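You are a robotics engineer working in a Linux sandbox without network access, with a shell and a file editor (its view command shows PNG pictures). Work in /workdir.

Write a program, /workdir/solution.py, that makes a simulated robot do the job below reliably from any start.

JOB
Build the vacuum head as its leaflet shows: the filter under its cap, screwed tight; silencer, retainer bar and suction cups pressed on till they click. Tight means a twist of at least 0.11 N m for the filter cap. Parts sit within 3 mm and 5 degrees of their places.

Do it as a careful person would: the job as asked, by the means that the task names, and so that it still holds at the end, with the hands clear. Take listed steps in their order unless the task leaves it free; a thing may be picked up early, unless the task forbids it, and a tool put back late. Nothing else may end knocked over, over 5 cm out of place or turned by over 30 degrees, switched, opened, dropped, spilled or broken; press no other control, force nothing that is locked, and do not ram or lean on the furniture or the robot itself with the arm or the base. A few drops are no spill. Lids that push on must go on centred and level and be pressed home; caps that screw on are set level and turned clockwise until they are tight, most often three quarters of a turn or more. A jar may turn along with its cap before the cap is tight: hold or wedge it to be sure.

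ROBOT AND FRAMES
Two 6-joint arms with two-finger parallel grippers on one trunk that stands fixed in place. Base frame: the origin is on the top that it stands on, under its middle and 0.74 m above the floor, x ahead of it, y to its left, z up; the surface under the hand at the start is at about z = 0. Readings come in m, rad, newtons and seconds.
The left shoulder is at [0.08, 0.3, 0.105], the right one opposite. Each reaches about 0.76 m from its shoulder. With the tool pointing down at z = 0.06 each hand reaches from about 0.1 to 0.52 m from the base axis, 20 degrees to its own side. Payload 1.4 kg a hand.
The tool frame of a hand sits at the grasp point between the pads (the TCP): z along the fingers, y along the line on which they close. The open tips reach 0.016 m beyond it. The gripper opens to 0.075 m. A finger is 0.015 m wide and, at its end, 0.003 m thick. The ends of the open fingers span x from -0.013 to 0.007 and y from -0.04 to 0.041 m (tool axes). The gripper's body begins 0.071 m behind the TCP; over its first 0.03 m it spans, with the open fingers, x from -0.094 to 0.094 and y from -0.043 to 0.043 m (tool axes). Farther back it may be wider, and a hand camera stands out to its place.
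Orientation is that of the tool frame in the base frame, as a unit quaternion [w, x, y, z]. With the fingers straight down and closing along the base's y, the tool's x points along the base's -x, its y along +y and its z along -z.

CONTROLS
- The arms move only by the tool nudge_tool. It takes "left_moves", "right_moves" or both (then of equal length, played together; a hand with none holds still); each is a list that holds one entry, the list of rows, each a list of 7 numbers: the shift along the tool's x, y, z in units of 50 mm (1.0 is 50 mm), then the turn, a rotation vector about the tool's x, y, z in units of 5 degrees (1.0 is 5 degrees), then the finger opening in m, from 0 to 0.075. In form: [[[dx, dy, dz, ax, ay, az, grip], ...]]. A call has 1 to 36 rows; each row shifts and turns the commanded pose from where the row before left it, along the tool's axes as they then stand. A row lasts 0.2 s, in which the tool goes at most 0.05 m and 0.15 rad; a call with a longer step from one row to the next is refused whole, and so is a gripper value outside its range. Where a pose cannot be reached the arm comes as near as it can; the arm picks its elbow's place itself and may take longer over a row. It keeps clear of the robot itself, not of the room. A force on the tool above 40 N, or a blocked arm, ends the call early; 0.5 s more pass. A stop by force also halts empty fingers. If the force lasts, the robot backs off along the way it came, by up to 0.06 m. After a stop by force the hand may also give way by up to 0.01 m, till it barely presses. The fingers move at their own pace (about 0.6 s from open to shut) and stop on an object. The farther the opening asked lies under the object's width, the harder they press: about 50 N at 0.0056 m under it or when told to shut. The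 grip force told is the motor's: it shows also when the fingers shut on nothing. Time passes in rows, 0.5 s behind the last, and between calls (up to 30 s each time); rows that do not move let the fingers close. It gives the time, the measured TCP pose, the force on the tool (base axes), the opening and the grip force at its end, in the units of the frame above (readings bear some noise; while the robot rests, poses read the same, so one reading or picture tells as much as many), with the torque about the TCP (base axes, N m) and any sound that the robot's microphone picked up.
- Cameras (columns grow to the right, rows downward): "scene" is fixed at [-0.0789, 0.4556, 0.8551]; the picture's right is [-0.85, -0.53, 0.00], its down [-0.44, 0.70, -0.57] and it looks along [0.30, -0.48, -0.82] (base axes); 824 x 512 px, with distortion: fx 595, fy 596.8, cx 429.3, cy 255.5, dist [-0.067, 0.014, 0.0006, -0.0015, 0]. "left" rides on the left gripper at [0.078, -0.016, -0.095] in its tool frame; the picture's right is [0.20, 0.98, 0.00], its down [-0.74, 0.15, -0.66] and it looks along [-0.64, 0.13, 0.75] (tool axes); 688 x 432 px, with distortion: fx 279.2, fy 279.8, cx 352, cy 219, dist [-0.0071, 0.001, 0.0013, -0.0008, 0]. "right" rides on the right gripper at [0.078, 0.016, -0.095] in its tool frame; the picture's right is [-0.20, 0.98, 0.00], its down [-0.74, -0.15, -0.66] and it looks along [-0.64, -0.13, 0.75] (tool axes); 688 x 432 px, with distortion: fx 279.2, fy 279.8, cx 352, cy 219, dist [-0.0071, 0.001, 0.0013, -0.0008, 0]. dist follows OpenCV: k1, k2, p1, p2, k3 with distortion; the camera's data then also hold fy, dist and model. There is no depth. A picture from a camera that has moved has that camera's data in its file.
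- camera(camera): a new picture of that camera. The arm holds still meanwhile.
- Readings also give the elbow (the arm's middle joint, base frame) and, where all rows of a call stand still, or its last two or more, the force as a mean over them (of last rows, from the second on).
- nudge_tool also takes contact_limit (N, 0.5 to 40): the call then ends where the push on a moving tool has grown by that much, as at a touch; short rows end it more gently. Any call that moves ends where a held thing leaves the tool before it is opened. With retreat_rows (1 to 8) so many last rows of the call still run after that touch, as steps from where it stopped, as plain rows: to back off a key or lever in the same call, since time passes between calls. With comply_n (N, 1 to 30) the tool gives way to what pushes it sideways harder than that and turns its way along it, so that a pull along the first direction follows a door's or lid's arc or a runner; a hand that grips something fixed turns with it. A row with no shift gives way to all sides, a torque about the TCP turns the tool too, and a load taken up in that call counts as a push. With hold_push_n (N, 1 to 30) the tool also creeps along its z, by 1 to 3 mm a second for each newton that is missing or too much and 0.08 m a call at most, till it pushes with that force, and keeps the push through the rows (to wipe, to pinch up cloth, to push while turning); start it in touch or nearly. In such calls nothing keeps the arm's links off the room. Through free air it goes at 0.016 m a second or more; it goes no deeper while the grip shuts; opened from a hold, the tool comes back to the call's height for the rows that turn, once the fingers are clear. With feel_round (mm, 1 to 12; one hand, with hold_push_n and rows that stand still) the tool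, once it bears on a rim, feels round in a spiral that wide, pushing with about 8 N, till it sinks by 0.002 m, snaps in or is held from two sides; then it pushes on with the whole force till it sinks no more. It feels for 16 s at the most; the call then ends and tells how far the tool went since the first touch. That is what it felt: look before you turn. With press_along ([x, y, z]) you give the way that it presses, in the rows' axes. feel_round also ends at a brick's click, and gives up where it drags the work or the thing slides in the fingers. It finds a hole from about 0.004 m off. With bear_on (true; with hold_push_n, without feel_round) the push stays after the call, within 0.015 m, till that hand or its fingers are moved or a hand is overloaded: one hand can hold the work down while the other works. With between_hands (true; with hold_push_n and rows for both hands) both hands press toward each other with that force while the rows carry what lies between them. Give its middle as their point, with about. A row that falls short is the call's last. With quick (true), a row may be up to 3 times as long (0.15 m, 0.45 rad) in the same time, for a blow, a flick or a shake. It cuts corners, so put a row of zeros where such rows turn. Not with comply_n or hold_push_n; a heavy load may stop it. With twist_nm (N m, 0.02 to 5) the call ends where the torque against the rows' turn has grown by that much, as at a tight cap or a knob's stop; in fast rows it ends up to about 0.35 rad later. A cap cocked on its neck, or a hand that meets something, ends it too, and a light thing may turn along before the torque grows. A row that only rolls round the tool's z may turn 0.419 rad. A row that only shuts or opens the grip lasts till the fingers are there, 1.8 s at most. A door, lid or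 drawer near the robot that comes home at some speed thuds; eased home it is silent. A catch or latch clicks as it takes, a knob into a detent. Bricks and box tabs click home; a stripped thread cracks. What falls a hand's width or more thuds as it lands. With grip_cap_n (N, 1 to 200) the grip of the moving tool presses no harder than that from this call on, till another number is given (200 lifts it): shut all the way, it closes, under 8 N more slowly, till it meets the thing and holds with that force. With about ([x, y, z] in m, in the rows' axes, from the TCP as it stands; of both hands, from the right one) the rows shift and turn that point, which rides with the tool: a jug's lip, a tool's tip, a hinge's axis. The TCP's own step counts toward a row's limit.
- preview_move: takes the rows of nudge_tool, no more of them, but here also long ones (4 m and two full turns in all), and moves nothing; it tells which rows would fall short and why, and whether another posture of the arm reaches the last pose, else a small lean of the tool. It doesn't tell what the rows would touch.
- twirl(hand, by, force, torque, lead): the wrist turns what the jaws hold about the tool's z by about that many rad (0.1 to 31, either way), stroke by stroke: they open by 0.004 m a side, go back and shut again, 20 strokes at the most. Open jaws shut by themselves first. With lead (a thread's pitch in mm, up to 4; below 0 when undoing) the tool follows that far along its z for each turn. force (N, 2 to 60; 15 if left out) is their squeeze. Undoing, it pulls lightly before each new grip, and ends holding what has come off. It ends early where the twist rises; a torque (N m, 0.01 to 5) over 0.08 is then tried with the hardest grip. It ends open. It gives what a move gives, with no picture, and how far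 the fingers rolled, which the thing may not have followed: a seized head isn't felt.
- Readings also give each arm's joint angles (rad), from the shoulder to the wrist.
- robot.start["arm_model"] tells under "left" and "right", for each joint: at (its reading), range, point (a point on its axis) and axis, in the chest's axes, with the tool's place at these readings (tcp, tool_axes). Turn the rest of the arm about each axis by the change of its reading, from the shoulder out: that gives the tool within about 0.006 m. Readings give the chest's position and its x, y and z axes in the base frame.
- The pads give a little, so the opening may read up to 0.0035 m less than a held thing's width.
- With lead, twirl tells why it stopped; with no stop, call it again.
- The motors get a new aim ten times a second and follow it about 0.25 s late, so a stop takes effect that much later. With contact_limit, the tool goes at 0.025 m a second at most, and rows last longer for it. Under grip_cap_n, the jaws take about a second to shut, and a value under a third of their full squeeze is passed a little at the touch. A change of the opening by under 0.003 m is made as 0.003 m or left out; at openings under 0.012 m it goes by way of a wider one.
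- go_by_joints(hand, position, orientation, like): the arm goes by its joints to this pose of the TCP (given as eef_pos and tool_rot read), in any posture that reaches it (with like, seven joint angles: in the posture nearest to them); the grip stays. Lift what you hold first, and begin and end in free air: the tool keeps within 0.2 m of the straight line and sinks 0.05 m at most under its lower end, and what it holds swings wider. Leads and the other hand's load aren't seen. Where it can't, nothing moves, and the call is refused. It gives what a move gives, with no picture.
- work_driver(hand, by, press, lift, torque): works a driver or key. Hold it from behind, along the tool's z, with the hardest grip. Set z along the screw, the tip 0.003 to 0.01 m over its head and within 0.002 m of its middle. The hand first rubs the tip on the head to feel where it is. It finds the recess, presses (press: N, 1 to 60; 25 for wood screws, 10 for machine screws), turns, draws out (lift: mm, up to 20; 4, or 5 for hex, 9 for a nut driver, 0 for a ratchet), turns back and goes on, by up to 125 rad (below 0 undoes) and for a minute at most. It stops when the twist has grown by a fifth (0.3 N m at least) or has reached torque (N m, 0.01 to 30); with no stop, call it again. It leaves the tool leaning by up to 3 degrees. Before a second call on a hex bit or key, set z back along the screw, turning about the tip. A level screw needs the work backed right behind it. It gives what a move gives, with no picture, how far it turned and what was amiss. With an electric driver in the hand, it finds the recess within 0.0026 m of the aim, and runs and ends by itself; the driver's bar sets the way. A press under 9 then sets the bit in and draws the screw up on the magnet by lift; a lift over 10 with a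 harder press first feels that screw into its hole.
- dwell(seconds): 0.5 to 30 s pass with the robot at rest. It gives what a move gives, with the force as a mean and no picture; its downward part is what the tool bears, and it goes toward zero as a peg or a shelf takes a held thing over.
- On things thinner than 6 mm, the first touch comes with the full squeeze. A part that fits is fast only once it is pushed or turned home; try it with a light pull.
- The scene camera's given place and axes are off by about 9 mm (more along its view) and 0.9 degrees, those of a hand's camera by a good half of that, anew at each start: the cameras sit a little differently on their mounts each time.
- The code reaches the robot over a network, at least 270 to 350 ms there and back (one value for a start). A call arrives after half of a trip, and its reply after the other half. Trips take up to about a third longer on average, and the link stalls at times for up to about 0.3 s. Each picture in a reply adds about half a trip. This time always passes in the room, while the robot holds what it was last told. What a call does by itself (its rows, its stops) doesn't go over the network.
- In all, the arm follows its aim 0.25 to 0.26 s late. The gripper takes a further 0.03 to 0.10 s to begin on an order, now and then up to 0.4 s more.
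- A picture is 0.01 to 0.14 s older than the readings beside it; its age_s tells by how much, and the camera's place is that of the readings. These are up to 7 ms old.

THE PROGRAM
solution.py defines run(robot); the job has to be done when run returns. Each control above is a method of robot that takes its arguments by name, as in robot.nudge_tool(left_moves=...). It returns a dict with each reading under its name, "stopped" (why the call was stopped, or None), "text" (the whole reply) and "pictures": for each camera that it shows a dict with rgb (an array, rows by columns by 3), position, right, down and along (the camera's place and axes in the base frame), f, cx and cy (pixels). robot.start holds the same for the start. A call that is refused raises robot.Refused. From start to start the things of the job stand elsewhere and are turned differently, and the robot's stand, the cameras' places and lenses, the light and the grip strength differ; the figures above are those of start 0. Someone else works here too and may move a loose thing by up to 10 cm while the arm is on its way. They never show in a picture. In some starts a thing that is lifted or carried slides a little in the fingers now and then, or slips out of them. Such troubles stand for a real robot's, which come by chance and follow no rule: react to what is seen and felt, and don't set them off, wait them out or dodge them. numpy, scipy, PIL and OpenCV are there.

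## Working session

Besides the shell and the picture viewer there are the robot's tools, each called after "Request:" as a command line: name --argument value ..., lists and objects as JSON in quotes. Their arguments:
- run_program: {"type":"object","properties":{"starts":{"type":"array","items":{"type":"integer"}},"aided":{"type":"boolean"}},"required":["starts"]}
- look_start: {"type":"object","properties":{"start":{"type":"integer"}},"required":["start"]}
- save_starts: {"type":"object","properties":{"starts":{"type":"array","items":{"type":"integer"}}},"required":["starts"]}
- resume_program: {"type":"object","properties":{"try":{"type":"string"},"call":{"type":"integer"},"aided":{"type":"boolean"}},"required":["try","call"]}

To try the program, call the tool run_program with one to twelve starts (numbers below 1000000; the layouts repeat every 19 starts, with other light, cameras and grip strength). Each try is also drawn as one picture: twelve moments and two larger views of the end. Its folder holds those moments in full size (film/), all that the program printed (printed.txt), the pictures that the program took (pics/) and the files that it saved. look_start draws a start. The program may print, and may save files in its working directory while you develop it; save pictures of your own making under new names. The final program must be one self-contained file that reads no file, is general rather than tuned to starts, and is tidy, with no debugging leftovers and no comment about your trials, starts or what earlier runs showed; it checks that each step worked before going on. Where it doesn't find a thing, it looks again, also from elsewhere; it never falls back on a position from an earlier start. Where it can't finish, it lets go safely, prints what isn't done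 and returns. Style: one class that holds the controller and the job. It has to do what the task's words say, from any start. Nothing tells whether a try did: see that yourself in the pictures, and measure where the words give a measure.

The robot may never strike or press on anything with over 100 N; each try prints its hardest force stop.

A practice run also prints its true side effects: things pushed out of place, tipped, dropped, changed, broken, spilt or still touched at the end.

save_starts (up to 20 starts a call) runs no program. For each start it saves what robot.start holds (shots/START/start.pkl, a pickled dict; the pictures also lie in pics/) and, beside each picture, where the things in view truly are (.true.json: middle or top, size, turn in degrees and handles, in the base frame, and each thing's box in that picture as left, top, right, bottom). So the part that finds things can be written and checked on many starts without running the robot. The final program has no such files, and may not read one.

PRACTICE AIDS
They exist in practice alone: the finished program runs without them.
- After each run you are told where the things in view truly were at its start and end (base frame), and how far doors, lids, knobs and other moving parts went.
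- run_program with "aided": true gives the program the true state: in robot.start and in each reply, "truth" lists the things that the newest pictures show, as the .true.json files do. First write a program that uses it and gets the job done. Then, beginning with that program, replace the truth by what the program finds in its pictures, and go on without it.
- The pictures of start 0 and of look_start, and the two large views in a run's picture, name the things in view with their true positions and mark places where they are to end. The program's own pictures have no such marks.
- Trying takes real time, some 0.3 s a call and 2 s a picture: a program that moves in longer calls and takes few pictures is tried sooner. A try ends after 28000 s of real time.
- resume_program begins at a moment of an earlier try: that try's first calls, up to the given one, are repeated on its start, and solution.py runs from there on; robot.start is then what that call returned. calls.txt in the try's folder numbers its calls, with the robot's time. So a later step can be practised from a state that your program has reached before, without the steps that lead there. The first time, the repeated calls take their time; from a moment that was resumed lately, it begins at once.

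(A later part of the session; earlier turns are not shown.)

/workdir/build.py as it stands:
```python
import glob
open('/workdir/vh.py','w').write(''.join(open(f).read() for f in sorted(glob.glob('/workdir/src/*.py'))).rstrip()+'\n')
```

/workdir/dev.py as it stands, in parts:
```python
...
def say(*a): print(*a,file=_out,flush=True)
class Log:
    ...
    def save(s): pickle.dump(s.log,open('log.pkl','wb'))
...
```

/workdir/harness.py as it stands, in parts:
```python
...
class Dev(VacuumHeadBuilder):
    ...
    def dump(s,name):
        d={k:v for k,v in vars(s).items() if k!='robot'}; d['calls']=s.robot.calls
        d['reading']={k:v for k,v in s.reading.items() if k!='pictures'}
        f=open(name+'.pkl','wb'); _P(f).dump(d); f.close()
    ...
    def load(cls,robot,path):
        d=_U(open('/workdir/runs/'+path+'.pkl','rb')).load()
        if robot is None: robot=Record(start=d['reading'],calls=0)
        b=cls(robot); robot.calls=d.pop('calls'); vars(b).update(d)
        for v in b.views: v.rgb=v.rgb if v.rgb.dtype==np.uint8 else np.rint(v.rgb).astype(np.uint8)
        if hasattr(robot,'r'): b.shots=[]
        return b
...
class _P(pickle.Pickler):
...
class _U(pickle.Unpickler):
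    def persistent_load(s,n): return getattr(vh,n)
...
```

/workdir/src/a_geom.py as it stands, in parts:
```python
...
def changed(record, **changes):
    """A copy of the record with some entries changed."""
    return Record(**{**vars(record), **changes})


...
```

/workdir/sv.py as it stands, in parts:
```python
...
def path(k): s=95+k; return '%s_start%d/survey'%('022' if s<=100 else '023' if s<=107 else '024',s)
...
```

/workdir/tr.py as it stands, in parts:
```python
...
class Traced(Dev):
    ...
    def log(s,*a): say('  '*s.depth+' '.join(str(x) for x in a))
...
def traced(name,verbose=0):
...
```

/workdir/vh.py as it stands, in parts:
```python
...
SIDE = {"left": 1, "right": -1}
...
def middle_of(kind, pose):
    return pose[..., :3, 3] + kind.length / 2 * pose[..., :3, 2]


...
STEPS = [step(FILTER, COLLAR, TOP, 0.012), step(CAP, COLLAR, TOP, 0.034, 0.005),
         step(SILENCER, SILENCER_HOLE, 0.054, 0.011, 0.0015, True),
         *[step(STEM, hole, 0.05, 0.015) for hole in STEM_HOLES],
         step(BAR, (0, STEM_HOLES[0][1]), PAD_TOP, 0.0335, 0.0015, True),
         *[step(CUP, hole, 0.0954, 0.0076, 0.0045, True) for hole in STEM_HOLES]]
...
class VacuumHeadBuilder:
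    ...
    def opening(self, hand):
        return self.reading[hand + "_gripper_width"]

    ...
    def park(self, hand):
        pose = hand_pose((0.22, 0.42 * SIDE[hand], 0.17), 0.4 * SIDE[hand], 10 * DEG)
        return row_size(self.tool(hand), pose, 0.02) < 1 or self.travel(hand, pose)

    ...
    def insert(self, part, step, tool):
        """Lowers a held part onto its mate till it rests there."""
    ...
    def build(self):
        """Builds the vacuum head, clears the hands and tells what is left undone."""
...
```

```bash
cd /workdir; cat src/s_job.py; cat dev.py harness.py tr.py
```

```text
    # ------------------------------------------------------------ seating

    def insert(self, part, step, tool):
        """Lowers a held part onto its mate till it rests there."""
        hand, watcher = part.hand, OTHER[part.hand]
        self.park(watcher)
        self.go(hand, shift(z=step.entry + 3 * HOVER) @ tool)
        view = self.anchored_view(hand)
        self.set_grip(watcher, FULL_OPENING)
        watching = self.watch(watcher, self.part_pose(part)[:3, 3], part, self.tool(hand)[:3, 1])
        for attempt in range(5):
            views = [view] + [self.anchored_view(watcher)] * watching
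            self.check_hold(hand)
            require(self.fit_held(part, views, 0.0002), "it does not show in the fingers")
            aside = 0.0006 * attempt * np.array([np.cos(2.4 * attempt), np.sin(2.4 * attempt)])
            view = self.line_up(part, shift(*aside, step.entry + HOVER) @ self.body @ step.seat, view)
            start = self.tool(hand)
            way_down = (inverse(self.body @ step.seat) @ view.tool @ part.pose)[2, 3] - step.rest
            if self.lower(hand, way_down) or step.entry - step.rest < HOVER:
                return
            self.slide(hand, start, 0.005)
            view = self.anchored_view(hand)
        require(False, "it does not go into its place")

    def lower(self, hand, depth):
        """Lowers the hand in short stages; tells whether it got down without being held up."""
        start, felt, unloaded = self.tool(hand), self.felt_tool(hand)[2, 3], self.force(hand)[2]
        for stage in np.linspace(0, depth, int(depth / 0.005) + 2)[1:]:
            self.slide(hand, shift(z=-stage) @ start, 0.002, rest=2)
            left = depth - (felt - self.felt_tool(hand)[2, 3])
            if left > 0.003 and (left - depth + stage > 0.003 or self.force(hand)[2] > unloaded + 6):
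                return False
        return True

    def push(self, part):
        """Pushes a held part straight down, harder and harder, till it snaps home; tells whether it did."""
        hand, snaps = part.hand, self.snaps
        self.set_grip(hand, 0.0, part.kind.press_squeeze)
        start = self.command[hand]
        joints = arm_joints(hand, start)[0]
        nudged = arm_frames(hand, joints + 1e-5 * np.eye(6))[-1]
        lever = (nudged @ part.pose - start @ part.pose)[:, 2, 3] / 1e-5
        for force in range(6, 50, 4):
            target = arm_frames(hand, joints - force * lever / JOINT_STIFFNESS)[-1]
            stopped = self.send(hand, np.array([*between(self.command[hand], target, 2), target, target]))
            if stopped or self.snaps > snaps or self.force(hand)[2] > 30:
                break
        self.send(hand, between(self.command[hand], start, 8))
        return self.snaps > snaps

    def regrip(self, part):
        """Takes a fresh hold, from above, of a part that rests on its mate."""
        pose, grasps = self.part_pose(part), part.kind.grasps
        choices = [(hand, *self.grasp_scores(hand, part, pose, 0.0, RELEASE_ROOM)) for hand in SIDE]
        choices = [(hand, tools, scores - 3 * tools[..., 2, 2] + self.random.uniform(0, 0.3, scores.shape))
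                   for hand, tools, scores in choices]
        hand, tools, scores = max(choices, key=lambda choice: choice[2].max())
        require(np.isfinite(scores.max()), "no hand can take hold of it")
        best = np.unravel_index(scores.argmax(), scores.shape)
        tool, width = tools[best], grasps.widths[best[1]]
        self.park(OTHER[hand])
        self.set_grip(hand, width + RELEASE_ROOM)
        self.go(hand, tool @ shift(z=-STAND_OFF))
        error = shift(*(self.tool(hand) - self.anchored_view(hand).tool)[:3, 3])
        blocked = self.slide(hand, error @ tool, 0.006, contact_limit=6)
        if blocked or not self.close_on(hand, part, inverse(pose) @ tool, width):
            self.back_off(hand, width + RELEASE_ROOM)
            require(False, "the fingers did not get hold of it")

    def let_go(self, part, step):
        """Leaves a held part on its seat."""
        self.back_off(part.hand, max(self.opening(part.hand), part.width) + RELEASE_ROOM)
        part.hand, part.mounted, part.step = None, True, step
        part.pose = shift(z=0.0 if part.fast else step.rest) @ step.seat

    def screw_on(self, cap):
        """Turns the cap clockwise, stroke by stroke, till it resists; tells whether it did."""
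        collar, width = self.body @ shift(*COLLAR, 0.098), 2 * CAP.radius + PICK_ROOM
        strokes = []
        for hand, tilt in product(SIDE, range(-30, 31, 10)):
            tools = (collar @ turn("z", np.arange(720, 0, -5) * DEG) @ hand_pose((0, 0, 0), 0.0, tilt * DEG)
                     @ shift(0.001, 0, -0.003))
            stations = np.array([tools, tools @ shift(z=-STAND_OFF)])
            free = self.slack(hand, stations).min(0) > 0.02
            if free.any():
                free[free] = self.clearance(hand, tools[free], width, self.obstacles([cap])) > 0.006
            runs = np.flatnonzero(np.diff(np.r_[0, free, 0])).reshape(-1, 2)
            strokes += [(min(end - first, 36) - abs(tilt) / 5, hand, tools[first:end][:42]) for first, end in runs]
        require(strokes, "no hand can turn it")
        _, hand, stroke = max(strokes, key=lambda choice: choice[0])
        self.park(OTHER[hand])
        self.set_grip(hand, width)
        self.go(hand, stroke[0] @ shift(z=-STAND_OFF))
        stroke = shift(*(self.tool(hand) - self.anchored_view(hand).tool)[:3, 3]) @ stroke
        self.slide(hand, stroke[0], 0.006)
        turned, resisted = 0.0, 0
        while resisted < 2 and turned < 5:
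            self.set_grip(hand, 0.0, CAP.squeeze)
            if not CAP.radius < self.opening(hand) < 2 * CAP.radius + 0.004:
                break
            stopped = self.follow(hand, stroke, 0.016, twist_nm=0.17)
            reached = np.linalg.norm(stroke - self.tool(hand), axis=(1, 2)).argmin()
            resisted = resisted + 1 if stopped else 0
            turned += reached / 72
            self.set_grip(hand, width)
            stroke = shift(z=-0.001 * reached / 72) @ stroke
            self.follow(hand, stroke[reached::-1], 0.022)
        self.back_off(hand, width)
        return resisted >= 2

    def seat_offset(self, part, step):
        """How far above its seat pictures show a part that stands straight there; None if they don't."""
        seat = self.body @ step.seat
        hands = sorted(SIDE, key=lambda hand: np.linalg.norm(self.tool(hand)[:3, 3] - seat[:3, 3]))
        views = [self.shaded(self.anchored_view(hand), part) for hand in hands
                 if np.linalg.norm(self.tool(hand)[:3, 3] - seat[:3, 3]) < 0.25]
        fits = [fit_part(views, part.kind, shift(z=rise) @ seat, seat, [0.0007, 0.0007, 0.003, 0.02, 0.02, 0.01], 0.0002,
                         (5, 4, 3, 2, 2)) for rise in np.arange(0, step.entry, 0.005)]
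        fit = max(fits, key=lambda fit: fit.quality)
        if fit.quality < 0.45 or angle_between(fit.pose[:3, 2], UP) > 6 * DEG:
            return None
        return fit.pose[2, 3] - seat[2, 3]

    def check_seat(self, part, step):
        """Gives how far above its seat a part stands, and gives the part up for lost if it is not there."""
        offset = self.seat_offset(part, step)
        if offset is None or offset > step.rest + 0.005:
            self.forget(part)
            require(False, "it is not in its place")
        return offset

    # ------------------------------------------------------------ the job

    def mount_part(self, step):
        """Does what is still to do of a step."""
        part = next((part for part in self.parts if part.step is step), None)
        if not part:
            part, tool = self.fetch(step)
            snaps = self.snaps
            self.insert(part, step, tool)
            part.fast = step.snaps and (self.snaps > snaps or self.push(part))
            self.let_go(part, step)
        self.check_seat(part, step)
        if step.snaps and not part.fast:
            self.regrip(part)
            part.fast = self.push(part)
            self.let_go(part, step)
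            self.check_seat(part, step)
            require(part.fast, "it has not clicked home")
        if step.kind is CAP:
            require(self.screw_on(part), "it is not tight")
            require(self.check_seat(part, step) < 0.003, "it has not screwed down")
        part.pose = step.seat

    def carry_out(self, step):
        """Tries a step again and again; tells whether it got done."""
        fumbles = 0
        for self.setbacks in range(ATTEMPTS):
            try:
                if fumbles >= 2:
                    self.set_down(self.in_hand)
                self.mount_part(step)
                return True
            except (RuntimeError, self.robot.Refused) as setback:
                print(f"{step.kind.name}: {setback}")
                fumbles = fumbles + 1 if self.in_hand else 0
        return False

    def build(self):
        """Builds the vacuum head, clears the hands and tells what is left undone."""
        for hand in SIDE:
            self.slide(hand, hand_pose((0.34, 0.3 * SIDE[hand], 0.15), 0.0, 5 * DEG), 0.03)
        undone = list(dropwhile(self.carry_out, STEPS))
        with suppress(RuntimeError, self.robot.Refused):
            if self.in_hand:
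                self.set_down(self.in_hand)
        for hand in SIDE:
            self.park(hand)
        print("Not done: " + ", ".join(step.kind.name for step in undone) if undone else "The vacuum head is built.")


def run(robot):
    VacuumHeadBuilder(robot).build()
"""development helpers: logging wrapper around robot"""
import numpy as np, pickle, time, os, sys, traceback
from kin import *
np.set_printoptions(precision=4,suppress=True,linewidth=200)
_out=open('out.txt','a') if os.getcwd().startswith('/workdir/runs') else None
def say(*a): print(*a,file=_out,flush=True)
class Log:
    def __init__(s,robot,calls=0):
        s.r=robot; s.log=[('start',{},s.strip(robot.start))]; s.start=robot.start; s.Refused=robot.Refused; s.last=dict(robot.start); s.calls=calls; s.truth=robot.start.get('truth')
    def strip(s,r):
        r=dict(r); r['pictures']={}
        return r
    def __getattr__(s,name):
        f=getattr(s.r,name)
        def call(**k):
            s.calls+=1
            r=f(**k); s.log.append((name,k,s.strip(r)))
            if 'left_eef_pos' in r: s.last=r
            if r.get('truth'): s.truth=r['truth']
            return r
        return call
    def save(s): pickle.dump(s.log,open('log.pkl','wb'))
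def pose(r,h): return np.array(r[h+'_eef_pos']),q2R(r[h+'_tool_rot'])
"""dev subclass with dump / load and truth access"""
import sys; sys.path.insert(0,'/workdir')
from dev import *
from vh import *
import vh
class Dev(VacuumHeadBuilder):
    def photograph(s,hand):
        v=super().photograph(hand); v.truth=getattr(s.robot,'truth',None); v.call=s.robot.calls
        s.shots=getattr(s,'shots',[]); s.shots.append(v)
        return v
    def dump(s,name):
        d={k:v for k,v in vars(s).items() if k!='robot'}; d['calls']=s.robot.calls
        d['reading']={k:v for k,v in s.reading.items() if k!='pictures'}
        f=open(name+'.pkl','wb'); _P(f).dump(d); f.close()
    @classmethod
    def load(cls,robot,path):
        d=_U(open('/workdir/runs/'+path+'.pkl','rb')).load()
        if robot is None: robot=Record(start=d['reading'],calls=0)
        b=cls(robot); robot.calls=d.pop('calls'); vars(b).update(d)
        for v in b.views: v.rgb=v.rgb if v.rgb.dtype==np.uint8 else np.rint(v.rgb).astype(np.uint8)
        if hasattr(robot,'r'): b.shots=[]
        return b
    def things(s):
        out={}
        for v in s.views:
            for t in v.truth or []: out[(t['name'],tuple(np.round(t['centre'],3)))]=t
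        return list(out.values())
    def frame(s,things=None):
        """true world -> my world"""
        t=[t for t in things or s.things() if t['name']=='vacuum head body'][0]
        return s.body@inverse(shift(*t['centre'][:2])@turn('z',t['yaw']*DEG))
    def from_truth(s):
        F=s.frame(); s.parts=[]; s.boards=[]; s.cloth=[]
        for t in s.things():
            T=F@shift(*t['centre'])@turn('z',t.get('yaw',0)*DEG); n=t['name']
            if n in KINDS:
                k=KINDS[n]; P=T@turn('x',t['tilt']*DEG)@shift(z=-k.length/2)
                if k.round:
                    vs=[v for v in s.views if inside(v,project(v,T[:3,3]),12) and not hidden(T[None,:3,3],v.pose[:3,3],v.blockers)[0] and np.linalg.norm(v.pose[:3,3]-T[:3,3])<0.33]
                    st=[P] if t['tilt'] in(0,180) else [T@turn('z',a*DEG)@turn('x',t['tilt']*DEG)@shift(z=-k.length/2) for a in range(0,360,15)]
                    P=max((fit_outline(vs[:6],k.outline,p,[.004]*3+[.1,.1,.001],(8,6,4,3,2,2)) for p in st),key=lambda f:f.quality).pose
                    P=axis_pose(P[:3,3],P[:3,2])
                s.parts.append(Record(kind=k,pose=P,hand=None,mounted=False))
            elif 'board' in n: s.boards.append(Record(kind=STEM_BOARD if 'stem' in n else CUP_BOARD,pose=level(T,0)))
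            elif 'shirt' in n: s.cloth.append(placed(shift(*T[:2,3]),hull(corners([-.13,.13],[-.095,.095],[0,.025]))))
KINDS={'cup stem':STEM,'air filter':FILTER,'suction cup':CUP,'filter cap':CAP,'silencer':SILENCER,'retainer bar':BAR}
import copyreg
class _P(pickle.Pickler):
    def persistent_id(s,o):
        if isinstance(o,Record):
            for n in ('STEM','FILTER','CUP','CAP','SILENCER','BAR','STEM_BOARD','CUP_BOARD'):
                if o is getattr(vh,n): return n
class _U(pickle.Unpickler):
    def persistent_load(s,n): return getattr(vh,n)
def crop(v,point,half=0.04,size=300):
    c=project(v,np.array(point)); r=int(half*v.focal[0]/np.linalg.norm(v.pose[:3,3]-point))
    im=cv2.getRectSubPix(v.rgb,(2*r,2*r),(float(c[0]),float(c[1])))
    return cv2.resize(im,(size,size),interpolation=cv2.INTER_CUBIC)[::-1,::-1].copy()
def sheet(ims,cols,path,gain=1.0):
    ims=list(ims); ims+=[np.zeros_like(ims[0])]*(-len(ims)%cols)
    im=np.vstack([np.hstack(ims[i:i+cols]) for i in range(0,len(ims),cols)])
    cv2.imwrite(path,np.clip(im[...,::-1]*gain,0,255).astype(np.uint8))
def overlay(v,outline,pose,im=None,reach=2):
    im=v.rgb.copy() if im is None else im
    pts,px,ac,sl,lk=visible_outline(v,outline,pose)
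    if len(px):
        off,cl=find_edges(v,px,ac,lk,reach)
        for p,o,c in zip(px,off,cl): cv2.circle(im,tuple(np.rint(p).astype(int)),1,(0,255,0) if c>0 and abs(o)<1.2 else (255,0,0),-1)
    return im
"""dev tracing subclass"""
from exp import *
import functools, time
def fmt(x):
    if isinstance(x,Record): return getattr(getattr(x,'kind',x),'name','R')
    if isinstance(x,np.ndarray): return 'T%s'%(x[:3,3]*1000).round().astype(int) if x.shape==(4,4) else 'A%s'%(x.shape,)
    if isinstance(x,float): return '%.4f'%x
    if isinstance(x,tuple): return '('+','.join(fmt(y) for y in x)+')'
    if isinstance(x,list): return 'L%d'%len(x)
    return str(x)[:60]
class Traced(Dev):
    depth=0
    def log(s,*a): say('  '*s.depth+' '.join(str(x) for x in a))
    def take_reply(s,r):
        h=[l for l in r['text'].splitlines() if l.startswith('heard')]
        if h or r['stopped']: s.log('#%d'%s.robot.calls,'!!',h,r['stopped'])
        return super().take_reply(r)
    def true_rel(s,part):
        T=s.robot.truth
        if not T: return ''
        bt=[t for t in T if t['name']=='vacuum head body']
        if not bt: return ''
        B=inverse(shift(*bt[0]['centre'][:2])@turn('z',bt[0]['yaw']*DEG)); me=apply(inverse(s.body),middle_of(part.kind,s.part_pose(part)))
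        c=[(apply(B,t['centre']),t) for t in T if t['name']==NAME[part.kind.name]]
        if not c: return ''
        p,t=min(c,key=lambda c:np.linalg.norm(c[0]-me)); return 'true %s tilt %s'%((p*1000).round(1),t['tilt'])
    def fit_held(s,part,views,wobble):
        old=part.pose; ok=super().fit_held(part,views,wobble); m=lambda P:middle_of(part.kind,P)
        s.log('held',len(views),[getattr(v,'anchored','-') for v in views],'d',((m(part.pose)-m(old))*1000).round(1),'ang %.1f'%np.degrees(angle_between(old[:3,2],part.pose[:3,2])),LAST[-1],'at',(m(inverse(s.body)@views[0].tool@part.pose)*1000).round(1),s.true_rel(part)); return ok
    def line_up(s,part,goal,view):
        c=s.robot.calls; v=super().line_up(part,goal,view); P=inverse(s.body)@v.tool@part.pose
        s.log('lined',(s.robot.calls-c)//2,v.anchored,'miss',((v.tool@part.pose-goal)[:3,3]*1000).round(1),'at',(middle_of(part.kind,P)*1000).round(1),s.true_rel(part)); return v
    def seat_offset(s,part,step):
        o=super().seat_offset(part,step); s.log('seat offset',fmt(o),'q',LAST[-int(np.ceil(step.entry/0.005)):],s.true_rel(part)); return o
    def close_on(s,hand,part,grasp,width):
        e=inverse(s.tool(hand))@s.felt_tool(hand); ok=super().close_on(hand,part,grasp,width)
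        s.log('close',hand,ok,'w %.1f of %.1f'%(s.opening(hand)*1000,width*1000),'N',s.reading[hand+'_gripper_force'],'err',(e[:3,3]*1000).round(1),'tilt %.0f'%np.degrees(angle_between(grasp[:3,2],-UP)),'h %.0f'%(grasp[2,3]*1000),LAST[-1]); return ok
    def send(s,hand,targets,grips=None,**k):
        r=super().send(hand,targets,grips,**k)
        if s.verbose: s.log('#%d'%s.robot.calls,'lag',((s.felt_tool(hand)-s.tool(hand))[:3,3]*1000).round(1),'z %.1f'%(s.felt_tool(hand)[2,3]*1000),'F',s.force(hand).round(1),'Tz',s.reading[hand+'_ft_torque'][2],'w',s.opening(hand))
        return r
    verbose=0
LAST=['']
_fp=vh.fit_part
def _fit_part(*a,**k):
    f=_fp(*a,**k); LAST.append('q%.2f/%d'%(f.quality,f.count)); del LAST[:-30]; return f
vh.fit_part=_fit_part
def traced(name,verbose=0):
    def f(s,*a,**k):
        s.log('#%d t%.0f cpu%.0f'%(s.robot.calls,s.reading['time'],time.process_time()),name,*[fmt(x) for x in a]); s.depth+=1; s.verbose+=verbose
        try:
            r=getattr(super(Traced,s),name)(*a,**k)
            if r is not None and r is not True: s.log('->',fmt(r))
            return r
        except RuntimeError as e: s.log('SETBACK',e); raise
        finally: s.depth-=1; s.verbose-=verbose
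    setattr(Traced,name,f)
for n in ('mount_part','pick','hand_over','insert','regrip','set_down','watch'): traced(n)
for n in ('lower','push','screw_on'): traced(n,1)
class Aided(Traced):
    def loose_parts(s,kind):
        return [p for p in s.parts if p.kind is kind and not p.mounted and not p.hand]
def session(robot,src,f,name='s',cls=Aided):
    robot=Log(robot); b=cls.load(robot,src)
    if not b.parts: b.from_truth(); b.leaflets=np.array([[-0.85,0,0.53,0.85*0.47]])
    for p in b.parts: p.misses=getattr(p,'misses',0)
    try: f(b)
    except Exception: say(traceback.format_exc())
    say('calls',robot.calls); b.dump(name); robot.save()
```

```bash
cd /workdir; df -h . | tail -1; du -sh runs; ls runs/021_start0 runs/021_start0/pics | head -40; head -5 runs/021_start0/calls.txt; cat exp.py; cat solution.py; cat survey.txt | head -30
```

```text
/dev/vda        252G  4.4G   77G   6% /
2.6G	runs
runs/021_start0:
calls.txt
film
film.png
log.pkl
out.txt
pics
printed.txt
s.pkl
s10.pkl
s8.pkl
s9.pkl
solution.py

runs/021_start0/pics:
534_right.json
534_right.png
538_right.json
538_right.png
544_right.json
544_right.png
547_left.json
547_left.png
549_right.json
549_right.png
551_right.json
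551_right.png
555_right.json
555_right.png
556_left.json
556_left.png
567_right.json
567_right.png
568_left.json
568_left.png
572_right.json
572_right.png
578_right.json
578_right.png
581_left.json
1 1.5 s nudge_tool
2 3.2 s nudge_tool
3 4.5 s nudge_tool
4 4.8 s camera
5 7.5 s nudge_tool
from harness import *
def rep(b,hand,tag=''):
    r=b.reading; T=b.felt_tool(hand); C=b.tool(hand); p=b.held[hand]
    rel=apply(inverse(b.body),(T@p.pose)[:3,3] if p else T[:3,3])*1000
    extra=[l for l in r['text'].splitlines() if not any(l.startswith(k) for k in ('time','left_','right_','chest','left joints','right joints'))]
    say('#%d'%b.robot.calls,tag,'at',rel.round(1),'cmd-felt',((C-T)[:3,3]*1000).round(1),'F',r[hand+'_ft_force'],r.get(hand+'_mean force',''),'T',r[hand+'_ft_torque'],'w',r[hand+'_gripper_width'],r[hand+'_gripper_force'],'t',r['time'],'|',r['stopped'],extra)
def truth_of(b,name,near):
    F=b.frame(b.things()); best=None
    for t in b.robot.truth or []:
        if t['name']==name:
            p=apply(F,t['centre'])
            if best is None or np.linalg.norm(p-near)<np.linalg.norm(best[0]-near): best=(p,t)
    if best: say('   truth',name,(apply(inverse(b.body),best[0])*1000).round(1),{k:v for k,v in best[1].items() if k not in('name','box','size')})
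NAME={k.name:n for n,k in KINDS.items()}
def shot(b,hand,part):
    v=b.photograph(hand); truth_of(b,NAME[part.kind.name],b.part_pose(part)[:3,3]); return v
def part_of(b,kind,near=None):
    ps=[p for p in b.parts if p.kind is kind and not p.mounted]
    return ps[0] if near is None else min(ps,key=lambda p:np.linalg.norm(p.pose[:2,3]-near))
def refit(b,part,views):
    f=fit_outline(views,part.kind.outline,part.pose,[.003]*3+[.03,.03,.001 if part.kind.round else .05],(6,4,3,2,2))
    say('   refit',(to_step(inverse(part.pose)@f.pose)*[1000,1000,1000,57,57,57]).round(1),'q %.2f'%f.quality,f.count); return f
def pick(b,hand,part,a,g,squeeze=20,room=0.012):
    G=part.kind.turns[a]@part.kind.grasps.poses[g]; w=part.kind.grasps.widths[g]
    say('pick',part.kind.name,hand,'G',(part.kind.grasps.poses[g][:3,3]*1000).round(1),'tilt %.0f'%np.degrees(np.arctan2(part.kind.grasps.poses[g][0,2],-part.kind.grasps.poses[g][2,2])))
    if b.grip[hand]<0.07: b.set_grip(hand,0.075)
    assert b.travel(hand,part.pose@G@shift(z=-0.06))
    v=shot(b,hand,part); f=refit(b,part,[v])
    if f.quality>0.5: part.pose=f.pose
    b.set_grip(hand,w+room)
    b.slide(hand,part.pose@G@shift(z=-0.02),0.02,rest=0); b.slide(hand,part.pose@G,0.008); rep(b,hand,'down')
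    b.set_grip(hand,0,squeeze); rep(b,hand,'shut')
    part.pose=inverse(b.felt_tool(hand))@part.pose; part.hand=hand; b.held[hand]=part
    b.slide(hand,shift(z=0.03)@b.tool(hand)); rep(b,hand,'up')
def inhand(b,hand,part,v):
    f=fit_outline([v],part.kind.outline,v.tool@part.pose,[.002]*3+[.03,.03,.001 if part.kind.round else .03],(6,4,3,2,2))
    new=inverse(v.tool)@f.pose; say('   inhand',((new-part.pose)[:3,3]*1000).round(1),'axis',(new-part.pose)[:3,2].round(3),'q %.2f'%f.quality,f.count); return new
def watch(b,hand,point,avoid=None):
    bench=b.obstacles(); other=b.other_balls(hand); o=OTHER[hand]; To=b.tool(o)
    C=np.array([hand_pose(point,h*DEG,pi*DEG)@shift(-0.02,0,-d) for h,pi,d in product(range(-180,180,15),(15,30,45,60),(0.06,0.09,0.12,0.15))])
    C=C[b.slack(hand,C)>0.04]; C=C[b.clearance(hand,C,0.075,bench,other=other)>0.025]
    eye=(C@b.mount[hand])[:,:3,3]; sol=[placed(To,s) for s in hand_shape(o,20).solids]
    free=np.array([not hidden(np.array([point]),e,sol)[0] for e in eye])
    sc=-np.linalg.norm(eye-point,axis=1)*8+np.abs(unit(eye-point)@To[:3,1])+2*free
    return b.travel(hand,C[sc.argmax()])
def over(b,hand,part,goal,rise,a,g):
    """carry to rise above the goal, correct by own picture"""
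    T=goal@part.kind.turns[a]@part.kind.grasps.poses[g]
    assert b.travel(hand,shift(z=rise+0.012)@T)
    return T
def aim(b,hand,part,goal_body,rise,off=(0,0)):
    v=shot(b,hand,part); fb=b.track_body(v); say('   body',(to_step(inverse(b.body)@fb.pose)*[1000,1000,1000,57,57,57]).round(1),'q %.2f'%fb.quality,fb.count)
    new=inhand(b,hand,part,v)
    goal=(fb.pose if fb.quality>0.6 else b.body)@goal_body; now=v.tool@part.pose
    d=goal[:3,3]+rise*UP+np.r_[off,0]-now[:3,3]; b.slide(hand,shift(*d)@b.tool(hand),0.008); rep(b,hand,'aimed')
def release(b,hand,part,w,goal_body=None):
    b.set_grip(hand,w+0.008); rep(b,hand,'open')
    part.pose=goal_body; part.mounted=True; part.hand=None; b.held[hand]=None
    b.slide(hand,b.tool(hand)@shift(z=-0.04)); rep(b,hand,'back')
def best(b,hand,part,goal,rise,mask=None):
    Tp,Sp=b.grasp_scores(hand,part,part.pose,0.03,0.012); Tq,Sq=b.grasp_scores(hand,part,goal,rise,0.006)
    S=Sp.max(0)+Sq.max(0)
    if mask is not None: S=np.where(mask,S,-np.inf)
    g=S.argmax(); say('best',S[g]); assert np.isfinite(S[g]); return Sp[:,g].argmax(),Sq[:,g].argmax(),g
def down(b,hand,d,stride=0.002,tag='',**k):
    s=b.slide(hand,shift(z=-d)@b.tool(hand),stride,rest=0 if k else 2,**k); rep(b,hand,'down %.1f %s %s'%(d*1000,k,tag)); return s
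def session(robot,src,f,name='s'):
    robot=Log(robot); b=Dev.load(robot,src)
    if not b.parts: b.from_truth(); b.leaflets=np.array([[-0.85,0,0.53,0.85*0.47]])
    try: f(b)
    except Exception: say(traceback.format_exc())
    say('calls',robot.calls); b.dump(name); robot.save()
def aim2(b,hand,part,gb,rise):
    o=OTHER[hand]; b.set_grip(o,0.075) if b.grip[o]<0.07 else 0
    ok=b.watch(o,b.part_pose(part)[:3,3],part,b.tool(hand)[:3,1])
    v=b.anchored_view(hand); truth_of(b,NAME[part.kind.name],b.part_pose(part)[:3,3]); w=b.anchored_view(o)
    for vs in ([v],[v,w]):
        f=b.fit_held(part,vs); say('   held',len(vs),[x.anchored for x in vs],((f.pose-part.pose)[:3,3]*1000).round(1),(f.pose-part.pose)[:3,2].round(3),'q %.2f'%f.quality,f.count,'-> middle',(apply(inverse(b.body)@v.tool@f.pose,[0,0,part.kind.length/2])*1000).round(1))
    part.pose=f.pose; c=b.robot.calls
    v=b.line_up(part,shift(z=rise)@b.body@gb,v); P=inverse(b.body)@v.tool@part.pose
    say('   lined up',(b.robot.calls-c)//2,((P-gb)[:3,3]*1000).round(2),P[:3,2].round(3)); truth_of(b,NAME[part.kind.name],b.part_pose(part)[:3,3]); rep(b,hand,'aimed')
def handover_plan(b,giver,part,taker_scores,n=4000):
    taker=OTHER[giver]; K=part.kind; Gs=K.grasps
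    Tg=inverse(part.pose); sg=hand_shape(giver,round(b.opening(giver)/MM))
    idx=np.flatnonzero(np.isfinite(taker_scores)); T=(K.turns[:,None]@Gs.poses[idx]).reshape(-1,4,4); gi=np.tile(idx,len(K.turns)); gaps=np.zeros(len(T)); big=np.zeros(len(T))
    for w in np.unique(Gs.widths[gi]):
        m=Gs.widths[gi]==w; st=hand_shape(taker,round((w+0.012)/MM)); rel=part.pose@T[m]
        gaps[m]=np.minimum(solid_gap(move_balls(rel,st.edges),sg.solids),solid_gap(move_balls(inverse(rel),sg.edges),st.solids))
        big[m]=np.min([solid_gap(move_balls(rel,st.camera),sg.solids),solid_gap(move_balls(inverse(rel),sg.camera),st.solids),ball_gap(move_balls(rel,st.camera),sg.camera),solid_gap(move_balls(rel,st.edges),sg.solids[4:])],0)
    sc=np.where((gaps>0.003)&(big>0.02),taker_scores[gi]+np.minimum(gaps,0.008)/0.004+np.minimum(big,0.05)/0.025,-np.inf)
    order=[k for k in np.argsort(-sc)[:60] if np.isfinite(sc[k])]; say('relative configs',np.isfinite(sc).sum())
    rng=np.random.default_rng(1); H=shift(rng.uniform(0.2,0.38,n),rng.uniform(-0.1,0.1,n),rng.uniform(0.13,0.22,n)); H[:,:3,:3]=Rotation.random(n,random_state=1).as_matrix()
    s1=arm_joints(giver,H@Tg)[1]; H=H[s1>0.1]; s1=s1[s1>0.1]; out=[]
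    for k in order:
        s=np.minimum(s1,np.minimum(arm_joints(taker,H@T[k])[1],arm_joints(taker,H@T[k]@shift(z=-0.04))[1]))
        for j in np.argsort(-s)[:4]:
            if s[j]>0.12: out.append((sc[k]+min(s[j],0.4)*3,k,j))
    bench=b.obstacles()
    for s,k,j in sorted(out,reverse=True):
        A,B=H[j]@Tg,H[j]@T[k]
        ga=b.clearance(giver,A[None],b.opening(giver),bench)[0]; gb_=b.clearance(taker,np.array([B,B@shift(z=-0.04)]),0.06,bench).min()
        la,lb=link_balls(giver,arm_joints(giver,A)[0]),link_balls(taker,arm_joints(taker,B)[0])
        if min(ga,gb_)>0.02 and ball_gap(la,lb)>0.03:
            G=Gs.poses[gi[k]]; say('handover at',H[j][:3,3],H[j][:3,2],'gap',gaps[k],big[k],'taker G',(G[:3,3]*1000).round(1),'tilt %.0f'%np.degrees(np.arctan2(G[0,2],-G[2,2])),'angle between tools %.0f'%np.degrees(angle_between(A[:3,2],B[:3,2])))
            return A,T[k],gi[k]
def handover(b,giver,part,plan,squeeze=25):
    A,T,g=plan; taker=OTHER[giver]; w=part.kind.grasps.widths[g]
    assert b.travel(giver,A); rep(b,giver,'giver')
    assert b.travel(taker,b.part_pose(part)@T@shift(z=-0.06))
    v=shot(b,giver,part); u=shot(b,taker,part)
    f=b.fit_held(part,[v,u]); say('   held',((f.pose-part.pose)[:3,3]*1000).round(1),(f.pose-part.pose)[:3,2].round(3),'q %.2f'%f.quality,f.count)
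    f=refit(b,Record(kind=part.kind,pose=b.part_pose(part)),[b.shaded(u,part)]); P=f.pose
    b.set_grip(taker,w+0.012)
    b.slide(taker,P@T@shift(z=-0.02),0.02,rest=0); rep(b,taker,'near'); b.slide(taker,P@T,0.008); rep(b,taker,'at'); rep(b,giver,'giver')
    shot(b,taker,part); shot(b,giver,part)
    b.set_grip(taker,0,squeeze); rep(b,taker,'shut'); rep(b,giver,'giver')
    part.pose=inverse(b.felt_tool(taker))@P; part.hand=taker; b.held[taker]=part; b.held[giver]=None
    b.set_grip(giver,b.opening(giver)+0.014); b.slide(giver,b.tool(giver)@shift(z=-0.05)); rep(b,giver,'giver back'); rep(b,taker,'taker')
def via_handover(b,giver,part,gb,rise,squeeze=25):
    taker=OTHER[giver]; K=part.kind; Tp,Sp=b.grasp_scores(giver,part,part.pose,0.03,0.012); Tq,Sq=b.grasp_scores(taker,part,b.body@gb,rise,0.006)
    S=Sp.max(0)-K.grasps.poses[:,2,3]/0.012+1.0*K.grasps.poses[:,2,2]; old=part.pose; op=b.reading[giver+'_gripper_width']
    for g in np.argsort(-S)[:20]:
        part.pose=inverse(K.grasps.poses[g]); b.reading=dict(b.reading); b.reading[giver+'_gripper_width']=K.grasps.widths[g]; part.hand=giver
        plan=handover_plan(b,giver,part,Sq.max(0)); part.hand=None
        if plan: break
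    part.pose=old; b.reading[giver+'_gripper_width']=op
    pick(b,giver,part,Sp[:,g].argmax(),g,squeeze)
    plan=handover_plan(b,giver,part,Sq.max(0)); handover(b,giver,part,plan,squeeze)
    return Sq[:,plan[2]].argmax(),plan[2]
def jac(hand,q,point):
    T=arm_frames(hand,q)[-1]; U=arm_frames(hand,q+1e-5*np.eye(6))[-1]
    return np.c_[(apply(U,[point])[:,0]-apply(T,point))/1e-5,Rotation.from_matrix(U[:,:3,:3]@T[:3,:3].T).as_rotvec()/1e-5].T
KP=np.array([400,400,200,30,30,30.])
def ff(b,h,base,point,F,K=KP):
    q=arm_joints(h,base)[0]; return arm_frames(h,q+jac(h,q,point)[:3].T@F/K)[-1]
def jrep(b,h):
    r=b.reading; qc=arm_joints(h,b.command[h])[0]; qa=np.delete(r[h+'_joint angles'],2); qa=arm_joints(h,b.read_pose(h))[0]
    tau=jac(h,qa,np.zeros(3)).T@np.r_[b.force(h),r[h+'_ft_torque']]; say('      dq',((qa-qc)*1000).round(1),'tau',tau.round(2))
import sys; sys.path.insert(0,'/workdir')
from tr import *
def run(robot):
    robot=Log(robot); b=Dev(robot); b.scene=robot.start['pictures']['scene']; b.start_truth=robot.start.get('truth')
    try: say('survey',b.survey(),len(b.views),len(b.sightings),'t',b.reading['time'],'cpu',time.process_time())
    except Exception: say(traceback.format_exc())
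    b.shots=[]; b.dump('survey'); say('calls',robot.calls)
== 0 [-0.0789  0.4556  0.8551] 595.0
  filter (166,-107,17 y59 t0) | board (240,-220,10 y-90 t0) | stem (156,168,27 y-162 t0) (264,373,27 y-146 t0) (209,141,27 y53 t0) | cap (321,-252,22 y-3 t73) | bar (275,260,20 y-90 t0) | silencer (354,-190,10 y-161 t90) | board (240,260,13 y-90 t0) | cup (246,-334,12 y97 t0) (293,-102,12 y-73 t0) (221,-220,20 y-141 t0) (274,-203,20 y91 t0) | body (314,8,39 y-6 t0)
== 1 [ 0.022  -0.3276  0.9056] 557.3
  filter (336,-70,25 y27 t0) | board (287,-169,10 y-90 t0) | stem (291,451,8 y-12 t90) (411,381,8 y68 t96) (376,229,27 y-148 t0) (284,260,35 y-145 t0) | cap (351,-124,25 y-163 t90) | bar (325,310,20 y-90 t0) | silencer (304,-28,10 y45 t90) | board (290,310,13 y-90 t0) | cup (306,-129,20 y-74 t0) (298,-187,20 y-32 t0) (382,-260,12 y-137 t0) | body (330,77,39 y88 t0)
== 2 [-0.0826  0.399   0.8287] 662.0
  filter (288,-142,25 y60 t0) | board (282,-225,10 y-85 t0) | stem (260,119,8 y-3 t96) (200,156,27 y12 t0) (307,162,35 y63 t0) (344,363,27 y179 t0) | cap (270,-219,25 y-151 t90) | bar (335,254,20 y-90 t0) | silencer (348,-269,18 y-143 t90) | board (300,254,13 y-90 t0) | cup (372,-209,12 y-24 t0) (226,-100,12 y-180 t0) (386,-163,12 y-78 t180) (267,-272,20 y161 t0) | body (344,24,39 y167 t0)
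== 3 [-0.3121 -0.4252  0.6234] 662.0
  filter (209,-156,25 y-80 t0) | stem (328,248,27 y167 t0) (309,476,27 y147 t0) (337,327,8 y115 t96) (242,264,35 y-29 t0) | cap (354,-198,17 y26 t90) | bar (250,355,20 y-89 t0) | silencer (346,-86,10 y20 t90) | board (215,355,13 y-89 t0) | cup (271,-32,20 y28 t0) (271,-98,20 y-3 t0) (301,-142,20 y125 t0) (149,-27,12 y-75 t0) | body (263,135,39 y173 t0)
== 4 [-0.1658 -0.439   0.7628] 587.4
  filter (356,-335,17 y-51 t0) | board (290,-220,10 y-90 t0) | stem (366,278,27 y-96 t0) (257,298,37 y90 t0) (257,250,37 y90 t0) (257,202,37 y90 t0) | cap (341,-197,25 y160 t90) | bar (320,274,20 y-90 t0) | silencer (305,-85,10 y-86 t90) | board (285,274,13 y-90 t0) | cup (296,-195,20 y96 t0) (225,-102,12 y32 t0) (306,-334,12 y-98 t0) (264,-309,20 y-92 t0) | body (305,37,39 y135 t0)
== 5 [-0.0881 -0.4629  0.7318] 544.8
  filter (280,-31,25 y-116 t0) | stem (329,478,27 y21 t0) (216,241,27 y99 t0) (326,240,27 y88 t0) (323,389,25 y91 t58) | cap (353,-253,16 y-66 t90) | bar (345,364,20 y-99 t0) | silencer (279,-275,10 y84 t90) | board (309,368,13 y-97 t0) | cup (337,-2,12 y-58 t0) (207,-6,12 y44 t0) (380,-49,12 y168 t0) (279,-147,20 y1 t0) | body (314,120,39 y-84 t0)
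== 6 [-0.0784  0.6497  1.1667] 662.0
  filter (346,-159,25 y90 t0) | board (290,-220,10 y-90 t0) | stem (326,379,27 y101 t0) (283,297,35 y16 t0) (371,257,27 y165 t0) | cap (260,-259,24 y90 t90) | bar (325,260,20 y-90 t0) | silencer (322,-81,10 y-38 t90) | board (290,260,13 y-90 t0) | cup (287,-155,20 y-168 t0) (231,-127,20 y-105 t0) (359,-329,12 y-4 t0) (380,-205,12 y59 t0) | body (266,51,39 y-16 t0)
== 7 [-0.1853  0.4224  0.7555] 591.8
  filter (256,-201,17 y20 t0) | board (290,-320,10 y-90 t0) | stem (365,104,27 y26 t0) (210,56,27 y-76 t0) (280,173,35 y-50 t0) | cap (395,-331,21 y10 t180) | bar (314,167,20 y-86 t0) | silencer (347,-262,18 y-176 t90) | board (279,165,13 y-86 t0) | cup (302,-199,12 y-56 t0) (372,-410,12 y-94 t0) (314,-328,20 y8 t0) (257,-280,20 y-39 t0) | body (266,-74,39 y-96 t0)
== 8 [-0.049  -0.0478  0.9806] 588.4
  filter (283,-87,9 y180 t90) | board (290,-220,10 y-90 t0) | stem (382,366,27 y13 t0) (347,169,27 y148 t0) (368,214,27 y-77 t0) (283,183,35 y-12 t0) | cap (391,-232,21 y-14 t180) | bar (336,264,20 y-110 t0) | silencer (386,-201,10 y124 t90) | board (303,276,13 y-110 t0) | cup (263,-280,20 y17 t0) (335,-337,12 y-3 t0) (262,-244,20 y90 t0) (286,-337,12 y-179 t0) | body (373,18,39 y-71 t0)
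== 9 [-0.1628  0.5857  1.1998] 662.0
  filter (371,-107,17 y161 t0) | board (290,-220,10 y-90 t0) | stem (354,282,27 y-141 t0) (303,376,27 y-2 t0) (357,236,27 y-68 t0) (335,353,35 y25 t0) | cap (387,-250,16 y-80 t90) | bar (314,254,20 y-88 t0) | silencer (339,-336,10 y-95 t90) | board (279,252,13 y-88 t0) | cup (293,-192,20 y113 t0) (310,-94,10 y-111 t89) (259,-341,12 y77 t0) (403,-151,12 y119 t180) | body (353,9,39 y172 t0)
== 10 [-0.1886  0.7125  1.1209] 662.0
  filter (378,-321,17 y113 t0) | board (290,-220,10 y-90 t0) | stem (198,167,27 y-159 t0) (327,345,20 y56 t66) (351,137,8 y-126 t96) (295,397,8 y-12 t96) | cap (418,-245,17 y-16 t90) | bar (320,258,20 y-96 t0) | silencer (216,-101,10 y82 t90) | board (285,262,13 y-96 t0) | cup (323,-219,20 y41 t0) (278,-144,20 y-148 t0) (266,-310,20 y-117 t0) (361,-80,12 y-137 t180) | body (346,15,39 y-18 t0)
== 11 [ 0.0747 -0.0535  1.0215] 662.0
  filter (255,-205,25 y-26 t0) | board (290,-170,10 y-90 t0) | stem (305,336,26 y-104 t57) (358,206,27 y84 t0) (261,288,37 y85 t0) (318,214,35 y117 t0) | cap (322,-170,29 y90 t0) | bar (327,305,20 y-97 t0) | silencer (343,-317,10 y121 t90) | board (291,309,13 y-95 t0) | cup (373,-215,12 y150 t0) (380,-79,12 y15 t0) (442,-291,12 y82 t0) (262,-242,20 y90 t0) | body (369,54,39 y14 t0)
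== 12 [-0.1415  0.4079  0.7965] 662.0
  filter (276,-297,25 y90 t0) | board (240,-320,10 y-90 t0) | stem (243,176,37 y57 t0) (171,50,8 y139 t96) | cap (335,-334,16 y13 t90) | bar (310,161,20 y-126 t0) | silencer (345,-244,10 y-13 t90) | board (279,181,13 y-123 t0) | cup (203,-201,12 y67 t0) (228,-441,12 y80 t0) (246,-222,20 y87 t0) (208,-332,20 y111 t0) | body (232,-91,39 y0 t0)
== 13 [-0.0669  0.7672  1.0606] 662.0
  filter (280,-291,25 y74 t0) | board (240,-270,10 y-90 t0) | stem (182,97,27 y93 t0) (293,259,27 y-42 t0) (270,317,35 y29 t0) | cap (149,-161,17 y86 t90) | bar (244,223,20 y-99 t0) | silencer (309,-385,10 y30 t90) | board (210,229,13 y-99 t0) | cup (206,-180,20 y126 t0) (328,-209,12 y77 t0) (307,-151,12 y101 t0) (239,-304,20 y-160 t0) | body (205,-27,39 y86 t0)
== 14 [-0.1003  0.7523  1.0106] 662.0
  filter (375,-405,17 y145 t0) | board (290,-320,10 y-90 t0) | stem (380,188,27 y30 t0) (325,253,35 y-146 t0) (274,269,27 y-7 t0) | cap (270,-375,25 y55 t90) | bar (337,154,20 y-93 t0) | silencer (399,-188,10 y-159 t90) | board (302,156,13 y-93 t0) | cup (351,-345,20 y89 t0) (318,-203,12 y-89 t0) (279,-278,20 y27 t0) (287,-442,12 y57 t0) | body (360,-68,39 y10 t0)
```

```bash
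cd /workdir; python3 - <<'E'
import re
s=open('harness.py').read()
s=s.replace("""        s.shots=getattr(s,'shots',[]); s.shots.append(v)
        return v""","""        s.shots=getattr(s,'shots',[]); s.shots.append(v); v.path=os.path.join(os.getcwd(),'pics','%03d_%s.png'%(v.call,hand))
        for o in s.shots[:-6]:
            if o.rgb is not None and not any(o is w for w in s.views): o.rgb=None
        return v""")
s=s.replace("""        f=open(name+'.pkl','wb'); _P(f).dump(d); f.close()""","""        light=lambda v:changed(v,rgb=None) if hasattr(v,'path') else v
        d['views']=[light(v) for v in s.views]; d['shots']=[light(v) for v in getattr(s,'shots',[])]
        f=open(name+'.pkl','wb'); _P(f).dump(d); f.close()""")
s=s.replace("""        for v in b.views: v.rgb=v.rgb if v.rgb.dtype==np.uint8 else np.rint(v.rgb).astype(np.uint8)
""","""        for v in b.views: fill(v)
""")
s=s.replace("class Dev(","""def fill(v):
    if v.rgb is None: v.rgb=cv2.GaussianBlur(cv2.imread(v.path)[...,::-1].copy(),(0,0),0.6)
    return v
class Dev(""")
open('harness.py','w').write(s)
s=open('tr.py').read()
s=s.replace("for n in ('mount_part','pick','hand_over','insert','regrip','set_down','watch'): traced(n)","for n in ('mount_part','pick','hand_over','insert','regrip','set_down','watch','survey','find_body','make_room'): traced(n)")
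s=s.replace("    verbose=0\n","""    verbose=0
    def carry_out(s,step):
        k=[x is step for x in STEPS].index(True)
        if k<s.first: return True
        s.depth=0; s.dump('s%d'%k); s.log('=== step',k,step.kind.name,'call',s.robot.calls); return super().carry_out(step)
    first=0
    def map_bench(s,views):
        super().map_bench(views); s.log('map',len(s.boards),len(s.cloth),[(p.kind.name[:4],(middle_of(p.kind,p.pose)*1000).round().astype(int).tolist()) for p in s.parts if not p.mounted and not p.hand])
    def check_hold(s,hand):
        if s.held[hand] and s.opening(hand)<0.004: s.log('#%d'%s.robot.calls,'LOST',hand)
        super().check_hold(hand)
""")
s+='''
def full(robot,src=None,last=99):
    robot=Log(robot)
    try:
        if src:
            b=Traced.load(robot,src); b.first=int(src.split('/s')[-1]); b.depth=b.verbose=0
            for k,step in enumerate(STEPS[:last+1]):
                if not b.carry_out(step): break
            else:
                if last>=len(STEPS)-1: [b.park(h) for h in SIDE]
        else: b=Traced(robot); b.build()
    except Exception: say(traceback.format_exc())
    say('END calls',robot.calls,'t',b.reading['time'],'cpu',time.process_time()); b.dump('end'); robot.save()
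'''
open('tr.py','w').write(s)
s=open('harness.py').read()
s=s.replace("""            for n in ('STEM','FILTER','CUP','CAP','SILENCER','BAR','STEM_BOARD','CUP_BOARD'):
                if o is getattr(vh,n): return n""","""            for n in ('STEM','FILTER','CUP','CAP','SILENCER','BAR','STEM_BOARD','CUP_BOARD'):
                if o is getattr(vh,n): return n
            for k,st in enumerate(vh.STEPS):
                if o is st: return 'STEPS%d'%k""")
s=s.replace("def persistent_load(s,n): return getattr(vh,n)","def persistent_load(s,n): return vh.STEPS[int(n[5:])] if n.startswith('STEPS') else getattr(vh,n)")
open('harness.py','w').write(s)
E
cat > solution.py <<'E'
import sys; sys.path.insert(0,'/workdir')
from tr import *
def run(robot): full(robot)
E
ls runs/024_start108/pics | head -4; python3 build.py; python3 -c "import solution"
```

```text
000_left.json
000_left.png
000_right.json
000_right.png
```

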